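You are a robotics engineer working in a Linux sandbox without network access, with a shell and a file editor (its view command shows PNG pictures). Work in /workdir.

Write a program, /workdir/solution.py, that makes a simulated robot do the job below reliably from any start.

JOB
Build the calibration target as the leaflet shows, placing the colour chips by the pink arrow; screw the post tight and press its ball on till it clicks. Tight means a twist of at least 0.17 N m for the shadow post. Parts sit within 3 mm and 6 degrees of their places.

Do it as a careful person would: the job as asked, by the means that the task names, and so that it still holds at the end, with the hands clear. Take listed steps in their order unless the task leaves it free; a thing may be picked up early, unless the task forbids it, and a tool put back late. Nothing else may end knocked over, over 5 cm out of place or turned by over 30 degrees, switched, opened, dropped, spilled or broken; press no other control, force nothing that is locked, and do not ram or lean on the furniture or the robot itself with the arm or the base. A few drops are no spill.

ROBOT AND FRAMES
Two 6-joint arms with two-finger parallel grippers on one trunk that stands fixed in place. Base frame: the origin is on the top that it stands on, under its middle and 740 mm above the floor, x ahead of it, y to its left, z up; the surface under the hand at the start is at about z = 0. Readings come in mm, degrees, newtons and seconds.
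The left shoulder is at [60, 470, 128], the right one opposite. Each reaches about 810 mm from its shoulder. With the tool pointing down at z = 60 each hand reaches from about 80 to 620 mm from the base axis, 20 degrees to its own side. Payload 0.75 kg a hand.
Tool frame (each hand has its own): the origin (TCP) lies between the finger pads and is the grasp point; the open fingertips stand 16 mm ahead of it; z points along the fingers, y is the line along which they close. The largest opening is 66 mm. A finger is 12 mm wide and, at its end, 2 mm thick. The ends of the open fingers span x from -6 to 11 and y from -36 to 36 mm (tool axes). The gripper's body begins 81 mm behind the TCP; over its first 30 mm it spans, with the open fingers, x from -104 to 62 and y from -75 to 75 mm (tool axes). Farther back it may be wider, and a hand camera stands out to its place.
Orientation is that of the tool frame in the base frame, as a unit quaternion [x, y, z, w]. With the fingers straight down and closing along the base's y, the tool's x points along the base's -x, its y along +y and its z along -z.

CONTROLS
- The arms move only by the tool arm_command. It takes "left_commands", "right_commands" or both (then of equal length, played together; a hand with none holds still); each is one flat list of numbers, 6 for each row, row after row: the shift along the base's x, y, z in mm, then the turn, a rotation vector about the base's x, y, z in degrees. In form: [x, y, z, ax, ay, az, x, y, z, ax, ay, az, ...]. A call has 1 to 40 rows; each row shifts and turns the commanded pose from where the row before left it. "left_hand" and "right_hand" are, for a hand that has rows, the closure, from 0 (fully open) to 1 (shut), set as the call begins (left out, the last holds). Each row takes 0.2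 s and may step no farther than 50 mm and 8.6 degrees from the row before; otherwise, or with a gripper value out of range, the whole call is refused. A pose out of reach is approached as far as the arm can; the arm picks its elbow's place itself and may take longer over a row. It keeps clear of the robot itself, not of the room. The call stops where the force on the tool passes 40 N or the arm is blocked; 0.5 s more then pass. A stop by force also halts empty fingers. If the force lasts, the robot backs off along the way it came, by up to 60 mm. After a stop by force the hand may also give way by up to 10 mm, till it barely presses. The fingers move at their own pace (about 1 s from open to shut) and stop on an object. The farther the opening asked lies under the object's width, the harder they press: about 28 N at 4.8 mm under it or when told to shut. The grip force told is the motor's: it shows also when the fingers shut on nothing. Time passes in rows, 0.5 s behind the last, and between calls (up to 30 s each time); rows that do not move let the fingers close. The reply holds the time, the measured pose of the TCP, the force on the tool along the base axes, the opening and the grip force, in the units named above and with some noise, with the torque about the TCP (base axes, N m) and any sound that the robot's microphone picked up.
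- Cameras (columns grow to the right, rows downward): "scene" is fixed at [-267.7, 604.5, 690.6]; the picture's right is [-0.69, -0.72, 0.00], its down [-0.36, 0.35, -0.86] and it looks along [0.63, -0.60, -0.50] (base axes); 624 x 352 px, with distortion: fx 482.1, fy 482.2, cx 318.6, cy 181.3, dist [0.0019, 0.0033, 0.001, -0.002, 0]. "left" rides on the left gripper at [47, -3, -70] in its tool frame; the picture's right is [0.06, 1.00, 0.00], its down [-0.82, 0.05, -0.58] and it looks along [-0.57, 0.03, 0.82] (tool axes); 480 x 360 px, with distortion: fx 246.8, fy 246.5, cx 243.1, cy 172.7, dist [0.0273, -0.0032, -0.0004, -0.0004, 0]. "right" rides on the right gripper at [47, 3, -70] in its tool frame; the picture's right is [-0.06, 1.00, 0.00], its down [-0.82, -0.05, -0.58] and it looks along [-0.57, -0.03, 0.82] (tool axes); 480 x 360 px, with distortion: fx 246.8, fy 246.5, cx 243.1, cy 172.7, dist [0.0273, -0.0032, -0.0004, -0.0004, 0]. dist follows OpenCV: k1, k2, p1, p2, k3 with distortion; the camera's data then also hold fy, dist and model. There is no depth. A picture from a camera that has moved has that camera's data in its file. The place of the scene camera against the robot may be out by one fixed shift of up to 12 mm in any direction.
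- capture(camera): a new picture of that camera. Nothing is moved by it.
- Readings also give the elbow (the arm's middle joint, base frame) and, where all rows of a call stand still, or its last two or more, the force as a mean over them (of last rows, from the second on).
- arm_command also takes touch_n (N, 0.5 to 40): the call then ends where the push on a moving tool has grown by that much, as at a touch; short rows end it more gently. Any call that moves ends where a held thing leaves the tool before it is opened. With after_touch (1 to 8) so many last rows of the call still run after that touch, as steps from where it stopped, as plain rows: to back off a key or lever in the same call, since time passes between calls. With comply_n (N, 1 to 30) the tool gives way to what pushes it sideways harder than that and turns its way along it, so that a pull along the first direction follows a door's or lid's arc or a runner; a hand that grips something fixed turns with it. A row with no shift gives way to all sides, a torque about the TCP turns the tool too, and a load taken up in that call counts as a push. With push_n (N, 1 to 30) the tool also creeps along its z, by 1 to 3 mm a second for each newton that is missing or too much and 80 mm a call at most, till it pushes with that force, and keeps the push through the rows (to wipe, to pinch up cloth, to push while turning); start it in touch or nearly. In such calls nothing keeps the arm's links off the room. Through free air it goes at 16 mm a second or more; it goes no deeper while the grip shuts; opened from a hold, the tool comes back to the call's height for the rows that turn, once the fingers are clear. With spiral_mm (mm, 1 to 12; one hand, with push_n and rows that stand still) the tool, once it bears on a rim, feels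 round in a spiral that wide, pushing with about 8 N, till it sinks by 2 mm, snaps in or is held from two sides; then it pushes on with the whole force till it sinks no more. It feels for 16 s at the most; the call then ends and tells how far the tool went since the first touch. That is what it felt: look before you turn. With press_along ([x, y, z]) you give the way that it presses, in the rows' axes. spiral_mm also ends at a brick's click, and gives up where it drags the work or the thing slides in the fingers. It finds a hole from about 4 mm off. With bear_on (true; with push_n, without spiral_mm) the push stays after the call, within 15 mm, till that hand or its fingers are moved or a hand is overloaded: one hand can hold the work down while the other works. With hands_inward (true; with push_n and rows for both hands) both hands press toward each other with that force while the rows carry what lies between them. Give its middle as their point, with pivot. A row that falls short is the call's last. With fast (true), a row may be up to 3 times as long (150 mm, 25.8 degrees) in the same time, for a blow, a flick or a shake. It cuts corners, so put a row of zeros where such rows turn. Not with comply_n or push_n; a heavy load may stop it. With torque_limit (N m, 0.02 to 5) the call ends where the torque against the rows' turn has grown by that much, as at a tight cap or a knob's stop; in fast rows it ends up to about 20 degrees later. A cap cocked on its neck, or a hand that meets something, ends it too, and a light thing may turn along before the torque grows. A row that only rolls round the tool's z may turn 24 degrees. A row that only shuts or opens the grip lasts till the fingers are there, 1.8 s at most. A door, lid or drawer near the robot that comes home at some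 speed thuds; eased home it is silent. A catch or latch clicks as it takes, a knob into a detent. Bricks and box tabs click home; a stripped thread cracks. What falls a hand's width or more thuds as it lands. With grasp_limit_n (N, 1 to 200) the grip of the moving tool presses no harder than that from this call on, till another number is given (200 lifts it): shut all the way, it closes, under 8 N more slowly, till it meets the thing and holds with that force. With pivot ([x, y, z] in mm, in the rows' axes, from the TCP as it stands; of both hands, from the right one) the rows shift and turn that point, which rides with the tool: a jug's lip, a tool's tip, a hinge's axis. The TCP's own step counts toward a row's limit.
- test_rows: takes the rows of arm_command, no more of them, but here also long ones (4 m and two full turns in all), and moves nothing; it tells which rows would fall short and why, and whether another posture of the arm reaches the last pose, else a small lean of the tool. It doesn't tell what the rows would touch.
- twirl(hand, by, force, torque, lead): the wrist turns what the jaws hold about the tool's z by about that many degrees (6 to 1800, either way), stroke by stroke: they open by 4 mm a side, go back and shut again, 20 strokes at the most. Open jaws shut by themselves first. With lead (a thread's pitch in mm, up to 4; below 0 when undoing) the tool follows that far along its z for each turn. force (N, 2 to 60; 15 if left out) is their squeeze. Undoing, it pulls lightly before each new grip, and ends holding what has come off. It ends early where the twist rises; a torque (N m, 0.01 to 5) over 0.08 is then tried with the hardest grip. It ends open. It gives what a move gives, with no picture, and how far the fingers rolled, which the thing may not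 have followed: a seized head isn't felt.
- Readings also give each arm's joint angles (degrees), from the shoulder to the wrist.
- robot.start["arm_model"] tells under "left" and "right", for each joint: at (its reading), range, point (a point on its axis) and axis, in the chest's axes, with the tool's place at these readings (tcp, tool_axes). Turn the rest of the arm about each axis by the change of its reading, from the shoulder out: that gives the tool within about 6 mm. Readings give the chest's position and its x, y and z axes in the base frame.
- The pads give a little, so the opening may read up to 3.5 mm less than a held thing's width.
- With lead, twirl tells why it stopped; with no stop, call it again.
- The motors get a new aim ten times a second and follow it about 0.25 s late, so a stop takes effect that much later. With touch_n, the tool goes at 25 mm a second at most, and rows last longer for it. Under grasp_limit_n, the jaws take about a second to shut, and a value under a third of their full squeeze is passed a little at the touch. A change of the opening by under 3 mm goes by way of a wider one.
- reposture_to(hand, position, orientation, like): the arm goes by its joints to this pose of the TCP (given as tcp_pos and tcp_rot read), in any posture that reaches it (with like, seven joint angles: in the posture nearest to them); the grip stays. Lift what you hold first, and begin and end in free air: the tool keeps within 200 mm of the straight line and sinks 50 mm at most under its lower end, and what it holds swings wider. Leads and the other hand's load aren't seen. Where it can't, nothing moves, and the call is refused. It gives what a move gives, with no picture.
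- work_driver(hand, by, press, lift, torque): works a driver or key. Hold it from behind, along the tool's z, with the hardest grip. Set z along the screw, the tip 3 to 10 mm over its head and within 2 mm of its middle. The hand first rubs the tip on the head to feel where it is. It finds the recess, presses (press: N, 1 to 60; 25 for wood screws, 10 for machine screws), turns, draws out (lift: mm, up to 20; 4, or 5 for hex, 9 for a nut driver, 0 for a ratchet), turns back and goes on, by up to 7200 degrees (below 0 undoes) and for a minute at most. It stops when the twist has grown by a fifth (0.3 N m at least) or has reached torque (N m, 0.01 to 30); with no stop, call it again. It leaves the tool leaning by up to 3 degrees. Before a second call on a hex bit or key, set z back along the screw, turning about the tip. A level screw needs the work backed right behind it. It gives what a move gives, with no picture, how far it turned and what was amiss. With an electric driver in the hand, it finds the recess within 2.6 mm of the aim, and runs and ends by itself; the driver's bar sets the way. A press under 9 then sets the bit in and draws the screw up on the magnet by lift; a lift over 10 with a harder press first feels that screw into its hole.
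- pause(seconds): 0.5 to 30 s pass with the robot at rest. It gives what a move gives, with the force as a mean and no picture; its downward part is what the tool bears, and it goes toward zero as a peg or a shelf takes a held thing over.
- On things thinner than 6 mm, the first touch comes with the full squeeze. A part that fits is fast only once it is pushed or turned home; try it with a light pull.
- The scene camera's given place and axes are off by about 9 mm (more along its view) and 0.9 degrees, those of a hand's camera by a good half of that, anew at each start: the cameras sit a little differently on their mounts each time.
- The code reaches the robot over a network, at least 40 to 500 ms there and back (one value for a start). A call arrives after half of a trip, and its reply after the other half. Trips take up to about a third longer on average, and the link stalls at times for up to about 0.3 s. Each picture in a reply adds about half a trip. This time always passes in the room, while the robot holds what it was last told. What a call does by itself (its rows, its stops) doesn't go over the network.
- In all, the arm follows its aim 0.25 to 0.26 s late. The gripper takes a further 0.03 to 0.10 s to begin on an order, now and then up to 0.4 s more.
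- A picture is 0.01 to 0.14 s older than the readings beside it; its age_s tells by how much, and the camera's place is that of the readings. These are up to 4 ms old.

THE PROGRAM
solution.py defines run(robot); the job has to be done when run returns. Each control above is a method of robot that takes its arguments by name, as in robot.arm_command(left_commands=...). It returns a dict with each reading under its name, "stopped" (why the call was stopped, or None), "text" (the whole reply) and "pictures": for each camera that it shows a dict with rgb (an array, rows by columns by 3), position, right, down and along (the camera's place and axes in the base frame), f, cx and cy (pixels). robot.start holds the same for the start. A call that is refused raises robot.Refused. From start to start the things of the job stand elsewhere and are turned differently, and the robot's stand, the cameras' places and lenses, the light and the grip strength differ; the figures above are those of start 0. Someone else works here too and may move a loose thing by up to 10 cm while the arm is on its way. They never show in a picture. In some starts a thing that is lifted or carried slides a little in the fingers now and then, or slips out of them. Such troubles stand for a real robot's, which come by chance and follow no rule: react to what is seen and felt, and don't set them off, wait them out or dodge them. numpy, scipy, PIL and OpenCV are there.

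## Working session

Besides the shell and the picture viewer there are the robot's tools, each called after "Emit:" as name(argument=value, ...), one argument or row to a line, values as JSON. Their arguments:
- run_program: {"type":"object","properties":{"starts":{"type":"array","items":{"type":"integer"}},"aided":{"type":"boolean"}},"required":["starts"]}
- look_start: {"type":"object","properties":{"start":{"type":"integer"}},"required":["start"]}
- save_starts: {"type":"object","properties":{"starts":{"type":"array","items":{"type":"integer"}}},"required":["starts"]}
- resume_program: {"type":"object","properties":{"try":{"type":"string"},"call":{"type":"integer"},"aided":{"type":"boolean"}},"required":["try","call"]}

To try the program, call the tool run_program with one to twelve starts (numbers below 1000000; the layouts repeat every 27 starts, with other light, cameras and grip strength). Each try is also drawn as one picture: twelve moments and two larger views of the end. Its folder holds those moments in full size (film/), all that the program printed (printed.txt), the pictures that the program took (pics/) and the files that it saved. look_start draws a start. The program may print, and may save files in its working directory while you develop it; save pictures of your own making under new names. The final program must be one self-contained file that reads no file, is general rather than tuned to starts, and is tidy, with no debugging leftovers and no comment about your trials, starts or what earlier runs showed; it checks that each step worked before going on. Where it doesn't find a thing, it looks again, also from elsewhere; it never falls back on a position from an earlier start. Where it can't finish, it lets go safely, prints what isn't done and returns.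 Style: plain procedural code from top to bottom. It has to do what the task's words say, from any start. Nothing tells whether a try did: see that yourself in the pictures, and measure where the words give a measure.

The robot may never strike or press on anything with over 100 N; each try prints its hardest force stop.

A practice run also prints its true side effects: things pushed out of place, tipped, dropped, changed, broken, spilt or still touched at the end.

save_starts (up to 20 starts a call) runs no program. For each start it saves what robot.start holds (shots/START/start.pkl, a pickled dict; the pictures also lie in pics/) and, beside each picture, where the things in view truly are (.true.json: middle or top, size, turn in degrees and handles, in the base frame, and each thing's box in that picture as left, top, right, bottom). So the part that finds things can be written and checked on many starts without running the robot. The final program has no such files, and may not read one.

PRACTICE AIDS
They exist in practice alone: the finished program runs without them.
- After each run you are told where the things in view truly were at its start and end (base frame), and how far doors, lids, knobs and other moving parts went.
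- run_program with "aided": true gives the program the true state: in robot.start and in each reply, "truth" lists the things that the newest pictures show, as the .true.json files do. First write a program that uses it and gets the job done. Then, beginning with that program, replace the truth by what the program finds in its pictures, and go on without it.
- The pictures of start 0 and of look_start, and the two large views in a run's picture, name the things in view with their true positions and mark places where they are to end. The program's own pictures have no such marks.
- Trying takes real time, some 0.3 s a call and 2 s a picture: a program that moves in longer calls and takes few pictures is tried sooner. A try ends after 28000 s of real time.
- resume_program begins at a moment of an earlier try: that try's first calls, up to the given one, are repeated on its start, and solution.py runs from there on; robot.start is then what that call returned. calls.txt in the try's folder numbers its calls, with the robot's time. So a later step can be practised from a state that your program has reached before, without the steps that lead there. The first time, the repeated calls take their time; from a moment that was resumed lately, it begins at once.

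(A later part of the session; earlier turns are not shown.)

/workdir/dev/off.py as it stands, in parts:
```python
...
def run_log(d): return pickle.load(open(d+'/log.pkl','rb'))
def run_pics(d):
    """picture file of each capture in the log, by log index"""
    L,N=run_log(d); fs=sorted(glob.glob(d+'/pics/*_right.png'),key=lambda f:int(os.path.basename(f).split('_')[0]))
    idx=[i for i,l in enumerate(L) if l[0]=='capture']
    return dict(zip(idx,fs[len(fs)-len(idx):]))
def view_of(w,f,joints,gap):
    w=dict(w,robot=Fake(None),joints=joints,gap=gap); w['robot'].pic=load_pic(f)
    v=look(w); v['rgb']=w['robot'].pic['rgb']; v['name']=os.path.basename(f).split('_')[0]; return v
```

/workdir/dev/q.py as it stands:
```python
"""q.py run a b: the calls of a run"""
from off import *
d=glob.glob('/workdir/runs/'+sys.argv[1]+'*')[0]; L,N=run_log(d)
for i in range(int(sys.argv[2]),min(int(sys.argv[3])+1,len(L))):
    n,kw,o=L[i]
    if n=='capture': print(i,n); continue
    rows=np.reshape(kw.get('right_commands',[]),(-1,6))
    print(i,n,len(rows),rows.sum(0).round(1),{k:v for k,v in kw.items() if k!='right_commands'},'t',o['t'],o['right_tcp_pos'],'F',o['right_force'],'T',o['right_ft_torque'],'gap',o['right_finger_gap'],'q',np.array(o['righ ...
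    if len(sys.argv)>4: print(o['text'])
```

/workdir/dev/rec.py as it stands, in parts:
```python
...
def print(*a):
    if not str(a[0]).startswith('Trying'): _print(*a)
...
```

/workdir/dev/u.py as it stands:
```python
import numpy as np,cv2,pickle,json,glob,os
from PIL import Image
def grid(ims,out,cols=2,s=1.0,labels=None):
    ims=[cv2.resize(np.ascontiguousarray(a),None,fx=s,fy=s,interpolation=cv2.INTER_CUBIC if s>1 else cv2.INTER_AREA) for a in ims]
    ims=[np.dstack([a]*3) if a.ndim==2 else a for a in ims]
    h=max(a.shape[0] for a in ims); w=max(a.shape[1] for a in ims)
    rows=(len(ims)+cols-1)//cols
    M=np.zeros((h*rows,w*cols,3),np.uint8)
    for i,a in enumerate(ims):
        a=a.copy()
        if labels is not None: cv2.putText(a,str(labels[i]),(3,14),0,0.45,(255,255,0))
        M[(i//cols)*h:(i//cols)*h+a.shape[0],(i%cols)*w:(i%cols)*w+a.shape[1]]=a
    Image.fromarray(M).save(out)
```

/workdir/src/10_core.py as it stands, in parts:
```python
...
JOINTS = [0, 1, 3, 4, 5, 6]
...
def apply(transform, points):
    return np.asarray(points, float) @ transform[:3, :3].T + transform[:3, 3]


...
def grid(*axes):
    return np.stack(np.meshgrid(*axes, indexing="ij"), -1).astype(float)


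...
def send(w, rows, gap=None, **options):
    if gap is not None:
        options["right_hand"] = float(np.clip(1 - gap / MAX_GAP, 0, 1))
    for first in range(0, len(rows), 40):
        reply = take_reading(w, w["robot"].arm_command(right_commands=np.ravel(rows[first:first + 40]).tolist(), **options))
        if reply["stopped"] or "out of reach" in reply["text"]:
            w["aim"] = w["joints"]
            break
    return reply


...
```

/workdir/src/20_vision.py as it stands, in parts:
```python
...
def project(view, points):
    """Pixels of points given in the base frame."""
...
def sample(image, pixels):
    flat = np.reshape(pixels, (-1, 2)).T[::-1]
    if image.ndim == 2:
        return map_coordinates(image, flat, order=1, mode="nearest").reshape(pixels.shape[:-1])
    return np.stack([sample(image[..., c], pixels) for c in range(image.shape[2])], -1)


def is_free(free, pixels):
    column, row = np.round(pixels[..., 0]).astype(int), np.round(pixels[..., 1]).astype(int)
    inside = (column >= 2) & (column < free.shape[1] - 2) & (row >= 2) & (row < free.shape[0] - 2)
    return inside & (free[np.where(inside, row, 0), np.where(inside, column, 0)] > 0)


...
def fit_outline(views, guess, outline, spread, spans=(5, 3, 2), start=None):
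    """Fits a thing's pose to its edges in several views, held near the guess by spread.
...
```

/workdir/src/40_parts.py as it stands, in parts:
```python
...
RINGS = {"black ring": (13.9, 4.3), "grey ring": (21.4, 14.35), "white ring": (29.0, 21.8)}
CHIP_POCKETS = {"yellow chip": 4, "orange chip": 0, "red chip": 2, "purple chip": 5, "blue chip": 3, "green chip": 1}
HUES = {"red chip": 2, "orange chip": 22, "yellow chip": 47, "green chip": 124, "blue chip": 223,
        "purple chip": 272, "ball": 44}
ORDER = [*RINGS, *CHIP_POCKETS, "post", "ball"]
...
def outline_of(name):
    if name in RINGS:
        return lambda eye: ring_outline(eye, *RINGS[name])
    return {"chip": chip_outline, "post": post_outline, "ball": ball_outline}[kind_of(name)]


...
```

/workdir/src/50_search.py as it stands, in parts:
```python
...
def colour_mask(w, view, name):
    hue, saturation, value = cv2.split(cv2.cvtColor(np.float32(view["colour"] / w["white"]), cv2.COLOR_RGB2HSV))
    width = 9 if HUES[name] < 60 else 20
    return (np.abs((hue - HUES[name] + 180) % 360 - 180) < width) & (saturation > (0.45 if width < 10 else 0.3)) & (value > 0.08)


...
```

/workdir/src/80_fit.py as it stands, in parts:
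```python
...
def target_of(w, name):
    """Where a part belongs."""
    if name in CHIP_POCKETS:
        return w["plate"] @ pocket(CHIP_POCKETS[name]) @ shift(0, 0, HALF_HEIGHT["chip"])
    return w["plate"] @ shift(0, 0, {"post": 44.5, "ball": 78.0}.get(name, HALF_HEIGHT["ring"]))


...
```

```bash
cd /workdir/dev; for s in 31 42; do python3 show.py 030_start$s red | grep -E "locate|pregr|desc|closed" | cut -c1-150; done;  python3 show.py 030_start49 orange | grep -E "locate|pregr|desc|closed" | cut -c1-150; echo; python3 show.py 030_start35 | sed -n '/locate post/,/locate ball/p' | cut -c1-210 | grep -v grip; python3 show.py 030_start48 | sed -n '/^23[0-9] /,/^25[0-9] /p' | cut -c1-150; for s in 27 28 29 31 33 35 36 39 41 42 48 49; do python3 show.py 030_start$s closed | awk '{printf "%s%s ", substr($3,1,2), $NF}' | tr -d '}'; echo; done
```

```text
183 locate red ch 0.72 (array([405.6,  44.3,  17.8]), 0, array([-0.6, -0.6,  0.2]))
185 pregrasp red ch 0.66 0.64 (array([ 0.2,  0.6, -0.9]), 0) pitch -15.0 gap 38.0
191 descended red ch {'miss': array([ 0.88, -0.93, -0.19])}
192 closed red ch {'gap': 27.1}
198 locate red ch 0.65 (array([405. ,  44.9,  16.9]), 1, array([-0.8, -0.1, -0. ]))
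200 pregrasp red ch 0.69 0.69 (array([ 0.3,  0.1, -0.4]), 0) pitch -15.0 gap 38.0
205 descended red ch {'miss': array([-0.9 ,  0.27, -1.67])}
206 closed red ch {'gap': 21.2}
148 locate red ch 0.68 (array([509. ,   7.7,  17.6]), 0, array([-0.5,  0.3, -0.2]))
150 pregrasp red ch 0.68 0.71 (array([ 0.4,  0.3, -0.5]), 0) pitch -30.0 gap 38.0
154 descended red ch {'miss': array([-1.21, -0.98,  0.01])}
155 closed red ch {'gap': 28.1}
161 locate red ch 0.64 (array([509.6,   9. ,  17. ]), 0, array([ 0.2,  1. , -0.2]))
163 pregrasp red ch 0.69 0.7 (array([-0.1, -0.3,  0.2]), 0) pitch -30.0 gap 38.0
166 descended red ch {'miss': array([-1.55,  0.53,  0.36])}
167 closed red ch {'gap': 27.9}
173 locate red ch 0.73 (array([510.2,   8.4,  17.6]), 0, array([ 0.7, -0.3,  0.4]))
175 pregrasp red ch 0.71 0.7 (array([ 0.2,  0. , -0.2]), 0) pitch -30.0 gap 38.0
178 descended red ch {'miss': array([-0.94,  0.29,  0.82])}
179 closed red ch {'gap': 21.0}
189 locate red ch 0.77 (array([ 420. , -353.5,   18.4]), 0, array([ 0.4, -0.3,  0.4]))
191 pregrasp red ch 0.72 0.75 (array([-0.3,  0. ,  0.1]), 0) pitch 0.0 gap 38.0
193 descended red ch {'miss': array([ 0.45,  1.24, -0.04])}
194 closed red ch {'gap': 21.0}
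148 locate orange 0.66 (array([392.1,  35.1,  18.7]), 0, array([-0.7, -0.3, -0.1]))
150 pregrasp orange 0.57 0.52 (array([ 0.3,  0.5, -0.8]), 0) pitch -15.0 gap 38.0
152 descended orange {'miss': array([-0.21,  0.46, -0.38])}
153 closed orange {'gap': 27.6}
159 locate orange 0.55 (array([391.2,  35.7,  18. ]), 0, array([-1.2,  0.1,  0.1]))
161 pregrasp orange 0.63 0.71 (array([-0.4,  0.5, -0. ]), 0) pitch 15.0 gap 38.0
165 descended orange {'miss': array([ 0.52, -0.63, -0.77])}
166 closed orange {'gap': 21.0}

282 locate post 0.75 (array([ 296.9, -504.4,   41.1]), 0, array([ 0.3,  0.1, -0.7]))
282 verify post {'share': 0.0, 'error': array([-0.,  0., -0., -0.,  0., -0.])}
284 pregrasp post 0.66 0.61 (array([ 0.6,  0.2, -0.7]), 0) pitch 0.0 gap 40.0
288 descended post {'miss': array([-1.04,  0.16, -0.38])}
289 closed post {'gap': 23.9}
292 plate 0.81 45 [-0.2 -0.3 -0.1 -0.1  0.   0.2]
298 plate 0.8 42 [ 0.2  0.1 -0.1 -0.1 -0.   0. ]
298 line_up post {'miss': array([-0.38,  0.01]), 'height': 12.21}
299 sunk post {'to': 8, 'at': array([-0.58, -0.29,  8.09]), 'force': array([0. , 1.3, 1.6])}
300 sunk post {'to': 4, 'at': array([-0.17,  0.07,  4.91]), 'force': array([-0.9,  2.2,  2.4])}
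301 thread  {'height': 2.87}
304 plate 0.83 62 [ 0.  -0.1  0.4 -0.2 -0.1 -0.1]
304 verify post {'share': 0.6, 'error': array([ 0.06, -0.18,  2.45,  0.19,  0.04, -0.  ])}
309 plate 0.85 44 [-0.1  0.1 -0.1  0.   0.2  0. ]
314 knob  {'off': array([ 0.  ,  0.07, -0.48])}
319 plate 0.76 37 [ 0.1 -0.4  0.   0.1 -0.1  0.1]
321 knob  {'off': array([-0.16, -0.23, -0.54])}
326 plate 0.78 39 [ 0.1  0.2 -0.   0.   0.1 -0.1]
327 knob  {'off': array([0.47, 0.28, 0.13])}
332 plate 0.78 41 [-0.  -0.1 -0.3  0.  -0.   0. ]
333 knob  {'off': array([-0.23, -0.53, -0.89])}
338 plate 0.84 39 [-0.   0.2  0.3 -0.   0.  -0.2]
339 knob  {'off': array([ 0.18,  0.64, -0.09])}
357 plate 0.07 4 [-1.1  3.4 -0.1 -0.   0.   2.2]
365 plate 0.77 64 [-0.3  0.4 -0.3  0.1  0.1  0.2]
365 plate 0.79 68 [ 0.2 -0.3  0.2 -0.  -0.1 -0.1]
365 plate 0.84 68 [ 0.4 -0.4  0.1 -0.   0.  -0.1]
365 mishap  {'text': 'the plate was not where it had been'}
368 plate 0.81 65 [ 0.  0.  0. -0.  0. -0.]
368 verify post {'share': 0.68, 'error': array([ 0.04, -0.2 , -0.12, -0.8 ,  0.53,  0.  ])}
373 plate 0.82 41 [-0.1 -0.3 -0.1  0.   0.1  0.1]
374 knob  {'off': array([-0.82,  0.31,  0.07])}
392 plate 0.74 39 [ 0.1  0.5  0.2 -0.  -0.1 -0. ]
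396 knob  {'off': array([ 0.51, -0.06, -0.29])}
419 wring  {'friction': 0.07, 'twists': array([0.23, 0.23, 0.2 , 0.16, 0.17, 0.17, 0.15, 0.13, 0.1 , 0.  , 0.17, 0.04, 0.07, 0.14, 0.16, 0.11, 0.16, 0.22, 0.24, 0.27, 0.25, 0.3 ]), 'reached': 0.27, 'off': array
422 plate 0.88 67 [-0.   0.2 -0.   0.2  0.1  0. ]
422 verify post {'share': 0.64, 'error': array([-0.11,  0.14, -0.32, -0.08,  0.1 ,  0.  ])}
428 locate ball 0.78 (array([ 232.8, -480.4,   18.7]), 0, array([ 0.5, -0.1, -0.8]))
232 grip blue c 0.66 [ 0.1 -0.  -0.1 -0.1  0.7  0.2] | 0.73 [-0.1 -0.1  0.  -0.4  8.9 -0. ] at [ 2.  -0.2 14.3]
232 plate 0.66 22 [ 0.3 -0.2 -0.2  0.  -0.  -0.2]
232 line_up blue c {'miss': array([0.17, 0.87]), 'height': 7.58}
235 grip blue c 0.75 [ 0.   0.1 -0.1 -0.1 -0.2 -0.2] | 0.75 [ 0.   0.1 -0.1 -0.3 -0.2 -0.2] at [ 1.8 -0.1 14.3]
235 plate 0.53 16 [ 0.2  0.2 -0.   0.1  0.   0.1]
242 plate 0.85 75 [ 0.2  0.  -0.1  0.   0.  -0.1]
242 plate 0.8 71 [-0.1 -0.1  0.2  0.   0.1  0.1]
242 plate 0.84 116 [-0.4  0.2 -0.1  0.   0.   0.1]
242 mishap  {'text': 'the plate was not where it had been'}
245 grip blue c 0.78 [-0.   0.  -0.   0.1  0.3  0. ] | 0.78 [-0.   0.  -0.   0.2  0.3  0.1] at [ 1.8 -0.1 14.3]
245 plate 0.78 62 [ 0.5  0.1 -0.3 -0.2  0.  -0.2]
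248 grip blue c 0.77 [-0.  -0.   0.  -0.1 -0.2 -0.3] | 0.77 [-0.  -0.   0.  -0.2 -0.2 -0.3] at [ 1.7 -0.1 14.3]
248 plate 0.56 17 [-0.1 -0.  -0.2  0.1 -0.  -0. ]
248 line_up blue c {'miss': array([ 0.47, -0.12]), 'height': 6.66}
249 sunk blue c {'to': 1.7, 'at': array([0.38, 0.14, 1.98]), 'force': array([1.4, 0.6, 3.2])}
250 sunk blue c {'to': -1.3, 'at': array([ 0.73,  0.12, -0.42]), 'force': array([ 0.1, -1.5,  6.4])}
bl26.7 gr41.2 wh56.1 ye21.4 ye21.1 or21.1 re21.1 re21.1 pu21.1 bl21.1 gr21.1 po23.4 ba20.5 
bl26.7 gr41.7 wh56.1 ye20.7 or20.7 re20.7 pu21.0 pu20.7 bl20.7 gr20.7 po23.7 
bl26.9 gr41.3 wh56.0 ye20.6 or20.6 or20.6 re20.6 pu20.6 bl21.0 gr20.6 po23.4 ba20.3 
bl26.9 gr41.6 wh56.9 ye21.0 or21.0 re27.1 re21.2 pu21.0 bl21.0 gr21.0 po23.3 ba20.4 
bl26.9 gr41.9 wh57.0 ye20.8 or20.8 re20.8 re20.8 pu21.1 pu20.8 bl20.8 gr20.8 po24.0 ba20.5 
bl26.6 gr41.4 wh55.9 ye20.9 ye20.9 or20.9 or20.9 re20.9 re20.9 pu20.9 bl20.9 gr20.9 po23.9 ba20.1 
bl26.6 gr41.4 wh57.0 ye20.9 or20.9 or20.9 re20.9 re20.9 pu21.3 bl20.9 gr20.9 gr20.9 po23.2 ba20.1 
bl26.5 gr41.1 wh56.1 ye20.7 or21.1 or20.7 re20.9 pu20.7 bl20.7 gr20.9 gr20.7 po23.6 ba20.6 ba20.1 ba20.7 ba20.6 ba20.6 ba20.4 ba20.7 ba20.4 ba20.1 ba19.6 ba20.6 ba20.1 
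bl26.5 gr41.1 wh56.8 ye20.7 or20.7 re20.7 pu20.7 bl20.7 gr20.7 po23.5 ba20.7 
bl26.7 gr42.0 wh56.1 ye21.0 or21.0 re28.1 re27.9 re21.0 re21.0 pu21.0 bl21.0 gr21.0 po23.7 ba20.4 
bl26.8 gr41.6 wh56.4 ye20.8 or21.0 or20.8 re20.8 re20.8 pu20.8 pu20.8 bl20.8 gr20.8 po23.4 ba20.4 
bl26.8 bl26.8 gr41.8 wh56.0 ye20.8 or27.6 or21.0 re21.4 pu20.9 pu20.8 bl20.8 gr20.8 po23.8 ba20.4 
```

```bash
cd /workdir/dev; python3 q.py 030_start35 333 358 | cut -c1-260 | sed 's/arm_command//; s/right_hand/rh/' | grep -v -E "^(34[6-9]|35[0-2]) "; python3 q.py 030_start35 341 341 t | tail -12 | cut -c1-250
```

```text
333  2 [ -2.9  -6.7 -11.1  -1.4   1.5  -0.3] {} t 656.2 [385.5, -256.4, 60.9] F [0.3, 1.2, 1.8] T [0.06, 0.0, -0.05] gap 39.9 q [  34.7   12.4  107.2   -3.2   58.8 -150. ] 
334  1 [0. 0. 0. 0. 0. 0.] {'rh': 1.0} t 657.4 [385.7, -256.9, 60.7] F [1.4, 1.8, 4.4] T [-0.14, 0.03, -0.06] gap 23.9 q [  34.5   12.4  107.2   -3.    58.7 -150.4] 
335  39 [   0.    -0.     0.    17.2   -6.1 -299.9] {'torque_limit': 0.12} t 666.0 [387.3, -252.4, 60.2] F [6.1, 5.7, -0.4] T [0.1, 0.12, 0.38] gap 23.2 q [ 34.9  12.6 107.1  -2.9  57.8 148.9] 
336  1 [0. 0. 0. 0. 0. 0.] {'rh': 0.3939393939393939} t 667.1 [385.2, -257.3, 58.6] F [1.7, 0.9, 1.1] T [0.04, -0.05, 0.04] gap 39.9 q [ 34.6  12.6 107.4  -3.2  58.6 149.8] 
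337  39 [ -0.    0.   -0.  -17.2   6.1 299.9] {} t 675.7 [384.2, -259.3, 57.5] F [-2.4, 0.1, 0.2] T [-0.02, -0.03, -0.03] gap 39.9 q [  34.6   12.6  107.6   -3.4   58.8 -150.1] 
338 capture
339  2 [ 4.4  3.7 10.7  1.3 -1.5 -0.5] {} t 677.3 [385.8, -257.6, 60.4] F [0.2, 0.8, -2.7] T [-0.03, 0.04, 0.08] gap 39.9 q [  34.6   12.4  107.2   -3.3   58.8 -150.2] 
340  1 [0. 0. 0. 0. 0. 0.] {'rh': 1.0} t 678.6 [386.3, -257.2, 61.3] F [-0.7, -0.6, -1.3] T [-0.06, -0.12, 0.04] gap 23.2 q [  34.5   12.4  107.1   -3.1   58.9 -150.2] 
341  39 [   0.    -0.1    0.    25.     0.4 -299. ] {'torque_limit': 0.12} t 685.2 [372.0, -236.4, 64.1] F [0.4, 1.4, 0.4] T [0.02, -0.05, -0.04] gap 0.0 q [ 37.5  11.8 107.3  -1.4  58.6  56.2] stopped in row 29 (right hand): the held thing left the
342  1 [0. 0. 0. 0. 0. 0.] {'rh': 0.3939393939393939} t 686.5 [371.7, -236.5, 63.9] F [2.8, 1.8, -0.3] T [-0.05, 0.0, -0.02] gap 39.9 q [ 37.5  11.8 107.4  -1.4  58.6  56.1] 
343  12 [-0.   0.1 -0.  -3.8 -0.6 85.6] {} t 689.6 [369.8, -250.7, 63.2] F [-9.0, -11.4, 9.8] T [0.02, -0.04, -0.51] gap 39.5 q [ 35.7  11.8 107.5  -0.9  61.2 -29.8] 
344  3 [  0.   -0.    0.    0.5   0.1 -10.4] {} t 691.0 [371.0, -247.8, 63.2] F [-7.2, -7.6, 1.8] T [-0.08, 0.0, -0.07] gap 39.9 q [ 35.8  11.8 107.4  -0.5  60.6 -20.8] 
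345  1 [ 0. -0.  0.  0.  0. -1.] {} t 692.0 [371.1, -247.5, 63.2] F [-5.4, -7.1, 0.6] T [-0.1, 0.1, -0.09] gap 40.3 q [ 35.8  11.8 107.4  -0.5  60.6 -19.9] 
353  1 [ 0. -0.  0.  0.  0. -1.] {} t 699.8 [372.5, -244.7, 63.1] F [-3.0, -5.0, 0.2] T [-0.1, 0.02, 0.01] gap 40.3 q [ 36.1  11.9 107.4  -0.8  59.8 -11.8] 
354  1 [ 0. -0.  0.  0.  0. -1.] {} t 700.7 [372.6, -244.5, 63.2] F [-2.5, -5.3, 0.4] T [-0.09, 0.03, 0.11] gap 40.3 q [ 36.2  11.9 107.3  -0.8  59.8 -11. ] 
355  1 [0. 0. 0. 0. 0. 0.] {'rh': 0.3939393939393939} t 701.6 [372.7, -244.4, 63.2] F [-3.0, -4.8, 0.6] T [-0.01, -0.06, 0.02] gap 40.3 q [ 36.2  11.9 107.3  -0.8  59.8 -11. ] 
356  3 [  0.   -0.    0.    0.4   0.1 -10. ] {} t 703.0 [373.5, -241.5, 63.2] F [-2.1, -2.6, -1.1] T [0.01, -0.02, 0.07] gap 40.3 q [ 36.3  11.9 107.3  -0.6  59.1  -1. ] 
357 capture
358  1 [0. 0. 0. 0. 0. 0.] {'rh': 0.14696969696969697} t 704.5 [372.5, -240.3, 63.1] F [-2.0, -2.0, -0.6] T [0.01, -0.07, 0.08] gap 56.2 q [ 36.6  11.9 107.3  -0.6  59.2  -0.8] 
right_tcp_pos: [372.0, -236.4, 64.1]
right_tcp_rot: [0.156, 0.987, 0.007, 0.022]
right_force: [0.4, 1.4, 0.4]
right_ft_torque: [0.02, -0.05, -0.04]
right_finger_gap: 0.0
right_grip_force: 26.1
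right_joint angles: [37.5, 11.8, 0.0, 107.3, -1.4, 58.6, 56.2]
right_elbow: [155.1, -397.2, 410.1]
right joints allow a turn about the tool's z of: [120.0, -230.0]
chest position: [-0.1, 0.0, 128.0]
chest axes: [[1.0, 0.0, 0.0], [0.0, 1.0, 0.0], [0.0, 0.0, 1.0]]
stopped in row 29 (right hand): the held thing left the tool; the commanded pose is now the measured one
```

```bash
cd /workdir/dev; python3 show.py 030_start39 | sed -n '/locate ball/,$p' | grep -v -E "plate|grip|desc|closed" | cut -c1-150 | sed "s/array//g; s/'//g" | head -64
```

```text
357 locate ball 0.72 (([ 421.4, -545.5,   11.6]), 0, ([-0.2, -0.2,  2. ]))
357 hole  {darkness: 1.04, tilt: 145.0, hole: ([0.54, 0.19, 0.82])}
360 pregrasp ball 0.77 0.86 (([ 0.1, -0. , -0.1]), 0) pitch 112.5 gap 38.0
369 rest ball [ 414.  -468.    20.9] 88 [-0.5 -0.1  0.3  0.3  0.  -0.5]
377 locate ball 0.52 (([ 422.9, -463.7,   18.3]), 0, ([ 9.4,  4.3, -2.9]))
377 hole  {darkness: 0.14, tilt: 155.0, hole: ([-0.31,  0.28,  0.91])}
379 pregrasp ball 0.73 0.88 (([1.1, 1.7, 2.9]), 0) pitch 0.0 gap 38.0
381 pregrasp ball 0.77 0.93 (([ 0.3, -0.2, -0.3]), 0) pitch 0.0 gap 38.0
391 line_up ball {miss: ([-0.43, -0.38]), height: 9.33}
392 sunk ball {to: 3.7, at: ([-0.09,  0.71,  6.97]), force: ([ 0.1, -0.3, 10.2])}
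393 sunk ball {to: 11.0, at: ([-0.33,  1.75, 10.25]), force: ([ 0.7, -1.3, -2.5])}
395 line_up ball {miss: ([0.09, 0.04]), height: 9.09}
396 sunk ball {to: 3.7, at: ([0.48, 1.1 , 6.72]), force: ([ 0.1, -0.5, 12.2])}
397 sunk ball {to: 11.0, at: ([0.61, 1.29, 9.61]), force: ([ 0.4, -0.7, -2.7])}
401 line_up ball {miss: ([-0.36,  0.58]), height: 8.49}
402 sunk ball {to: 3.7, at: ([1.36, 1.36, 6.59]), force: ([-1.3, -0.6,  9.1])}
403 sunk ball {to: 11.0, at: ([1.92, 1.91, 9.87]), force: ([ 0.5, -0.8, -2.7])}
405 line_up ball {miss: ([ 0.29, -0.35]), height: 7.87}
406 sunk ball {to: 3.7, at: ([-0.04,  0.71,  6.34]), force: ([-0.2, -1.6,  6.4])}
407 sunk ball {to: 11.0, at: ([-0.33,  1.73, 10.5 ]), force: ([ 0.1, -1.2, -3.4])}
412 line_up ball {miss: ([0.56, 0.22]), height: 9.38}
413 sunk ball {to: 3.7, at: ([1.24, 0.4 , 6.75]), force: ([2.1, 1.1, 9.9])}
414 sunk ball {to: 11.0, at: ([ 0.68,  0.42, 10.02]), force: ([ 2.1,  0.3, -2.3])}
420 line_up ball {miss: ([-0.37, -0.3 ]), height: 9.1}
421 sunk ball {to: 3.7, at: ([0.3 , 1.93, 6.42]), force: ([1.1, 1.1, 8.5])}
422 sunk ball {to: 11.0, at: ([ 0.19,  1.99, 10.62]), force: ([ 0.3, -0.4, -2.8])}
424 line_up ball {miss: ([0.01, 0.04]), height: 9.39}
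425 sunk ball {to: 3.7, at: ([0.06, 0.27, 6.6 ]), force: ([ 0.9,  0.6, 10.1])}
426 sunk ball {to: 11.0, at: ([-0.4 ,  0.43, 10.04]), force: ([ 0.9,  0.3, -3.5])}
429 line_up ball {miss: ([0.03, 0.1 ]), height: 8.8}
430 sunk ball {to: 3.7, at: ([0.5 , 1.9 , 6.44]), force: ([ 0. ,  0.5, 10.6])}
431 sunk ball {to: 11.0, at: ([-0.44,  2.94, 10.28]), force: ([ 0.5, -0.7, -2.5])}
437 line_up ball {miss: ([0.11, 0.04]), height: 8.43}
438 sunk ball {to: 3.7, at: ([ 1.54, -0.45,  6.62]), force: ([ 0.2, -0.6, 10.3])}
439 sunk ball {to: 11.0, at: ([ 1.38, -0.52,  9.8 ]), force: ([ 0.5,  0.3, -2.2])}
442 line_up ball {miss: ([0.1 , 0.32]), height: 9.53}
443 sunk ball {to: 3.7, at: ([-0.65,  1.33,  6.52]), force: ([ 1. ,  0.5, 11.1])}
444 sunk ball {to: 11.0, at: ([-1.13,  1.08, 10.54]), force: ([-0.1,  0.1, -4.2])}
446 line_up ball {miss: ([0.13, 0.62]), height: 8.83}
447 sunk ball {to: 3.7, at: ([2.83, 2.04, 6.51]), force: ([ 1.3,  0.2, 10. ])}
448 sunk ball {to: 11.0, at: ([ 2.23,  1.33, 10.19]), force: ([ 0.3, -0.3, -3.4])}
455 line_up ball {miss: ([0.14, 0.33]), height: 8.09}
456 sunk ball {to: 3.7, at: ([-1.13,  0.01,  6.95]), force: ([ 0.5,  0.5, 10.7])}
457 sunk ball {to: 11.0, at: ([-1.75, -0.26,  9.93]), force: ([ 0.9,  0.9, -2.6])}
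462 rest ball [ 369.  -377.9   18.9] 0 [ 0.1 -0.9 -0.1  0.2 -0.  -0.3]
470 locate ball 0.66 (([ 367.6, -378.7,   20.8]), 0, ([-1.6,  0. ,  2. ]))
470 hole  {darkness: 0.47, tilt: 150.0, hole: ([-0.48,  0.15,  0.87])}
472 pregrasp ball 0.63 0.74 (([-0.2,  0.1,  0.1]), 0) pitch 120.0 gap 38.0
482 rest ball [ 369.  -377.9   20.9] 88 [ 0.1  0.3 -0.   0.   0.1  0.1]
490 locate ball 0.05 (([ 364.2, -368.9,   21.2]), 0, ([-4.9,  8.6,  0.3]))
494 look_for ball 0.65 (([ 386.7, -363.7,   20.7]), 0, ([17.5, 13.9, -0.3]))
500 locate ball 0.67 (([ 386.5, -363.9,   20.7]), 0, ([-0.2, -0.3,  0.1]))
500 hole  {darkness: 0.89, tilt: 145.0, hole: ([ 0.55, -0.15,  0.82])}
502 pregrasp ball 0.7 0.82 (([ 0.4,  0.4, -0.2]), 0) pitch 112.5 gap 38.0
512 rest ball [ 384.  -377.9   20.9] 88 [ 0.8  0.5 -0.   0.5 -0.1  0.1]
520 locate ball 0.12 (([ 392.7, -370.9,   20.9]), 0, ([7.9, 6.5, 0. ]))
524 look_for ball 0.69 (([ 400.1, -370.1,   20.7]), 0, ([15.3,  7.3, -0.2]))
530 locate ball 0.72 (([ 400.1, -370.1,   20.6]), 0, ([-0.1,  0.1, -0.1]))
530 hole  {darkness: 0.47, tilt: 145.0, hole: ([-0.17,  0.55,  0.82])}
532 pregrasp ball 0.69 0.82 (([-0.4,  0.2, -0.3]), 0) pitch 105.0 gap 38.0
541 rest ball [ 399.  -378.    20.9] 88 [-0.1  0.6 -0.5  0.3  0.1 -0.2]
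549 locate ball 0.05 (([ 393.8, -369.7,   18.6]), 0, ([-5.1,  7.7, -1.8]))
553 look_for ball 0.72 (([ 416.2, -383.3,   20.6]), 0, ([17.3, -5.9,  0.3]))
559 locate ball 0.69 (([ 416.1, -383.5,   20.9]), 0, ([-0. , -0.2,  0.2]))
```

```bash
cd /workdir/dev; cat > ip.py <<'E'
"""in-place test on pictures with and without the part"""
from off import *
import off, collections
res=collections.defaultdict(list)
def rimfit(name,views,target,mode):
    ol=outline_of(name)
    if mode and name in RINGS: ol=lambda eye,o=ol: (lambda r: r[norm(r[:,:2],axis=1)>RINGS[name][0]-1])(o(eye))
    return fit_outline(views,target,ol,[1,1,1,2,2,2],(4,3,2,2))
for s in (27,29,31,33,41,42,48,49):
    d=f'/workdir/runs/030_start{s}'; L,N=run_log(d); P=run_pics(d)
    ck={n:pickle.load(open(d+f'/w_{n.split()[0]}.pkl','rb')) for n in ORDER}
    for k,n in enumerate(ORDER):
        w=ck[n]; i=max(j for j in P if j<=w['call']); o=[l[2] for l in L[:i] if 'right_finger_gap' in l[2]][-1]
        v=view_of(w,P[i],np.array(o['right_joint angles'])[JOINTS],o['right_finger_gap'])
        for m in ORDER[k:k+2]:
            t=target_of(w,m); a=rimfit(m,[v],t,0)[1]; b=rimfit(m,[v],t,1)[1]; c=np.nan
            if m in HUES:
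                px=project(v,apply(t,grid((-6,0,6),(-6,0,6),[8.5 if m!='ball' else 0]).reshape(-1,3))); f=is_free(v['free'],px)
                c=sample(np.float32(colour_mask(w,v,m)),px[f]).mean() if f.any() else np.nan
            res[(m if m not in CHIP_POCKETS else 'chip',m==n)].append((a,b,c))
for k,v in sorted(res.items()):
    v=np.array(v); print(k,len(v),'share',v[:,0].min().round(2),v[:,0].max().round(2),'outer',v[:,1].min().round(2),v[:,1].max().round(2),'colour',np.sort(v[:,2])[[0,1,2,-2,-1]])
E
python3 ip.py 2>&1 | tail -14
```

```text
('ball', False) 8 share 0.16 0.28 outer 0.16 0.28 colour [0.   0.   0.   0.   0.22]
('ball', True) 8 share 0.8 0.93 outer 0.8 0.93 colour [1. 1. 1. 1. 1.]
('black ring', True) 8 share 0.62 0.82 outer 0.72 0.93 colour [nan nan nan nan nan]
('chip', False) 48 share 0.0 0.6 outer 0.0 0.6 colour [ 0.  0.  0. nan nan]
('chip', True) 48 share 0.51 0.74 outer 0.51 0.74 colour [1. 1. 1. 1. 1.]
('grey ring', False) 8 share 0.2 0.33 outer 0.03 0.11 colour [nan nan nan nan nan]
('grey ring', True) 8 share 0.8 0.9 outer 0.69 0.89 colour [nan nan nan nan nan]
('post', False) 8 share 0.0 0.39 outer 0.0 0.39 colour [nan nan nan nan nan]
('post', True) 8 share 0.62 0.73 outer 0.62 0.73 colour [nan nan nan nan nan]
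('white ring', False) 8 share 0.26 0.36 outer 0.01 0.13 colour [nan nan nan nan nan]
('white ring', True) 8 share 0.77 0.86 outer 0.8 0.9 colour [nan nan nan nan nan]
```

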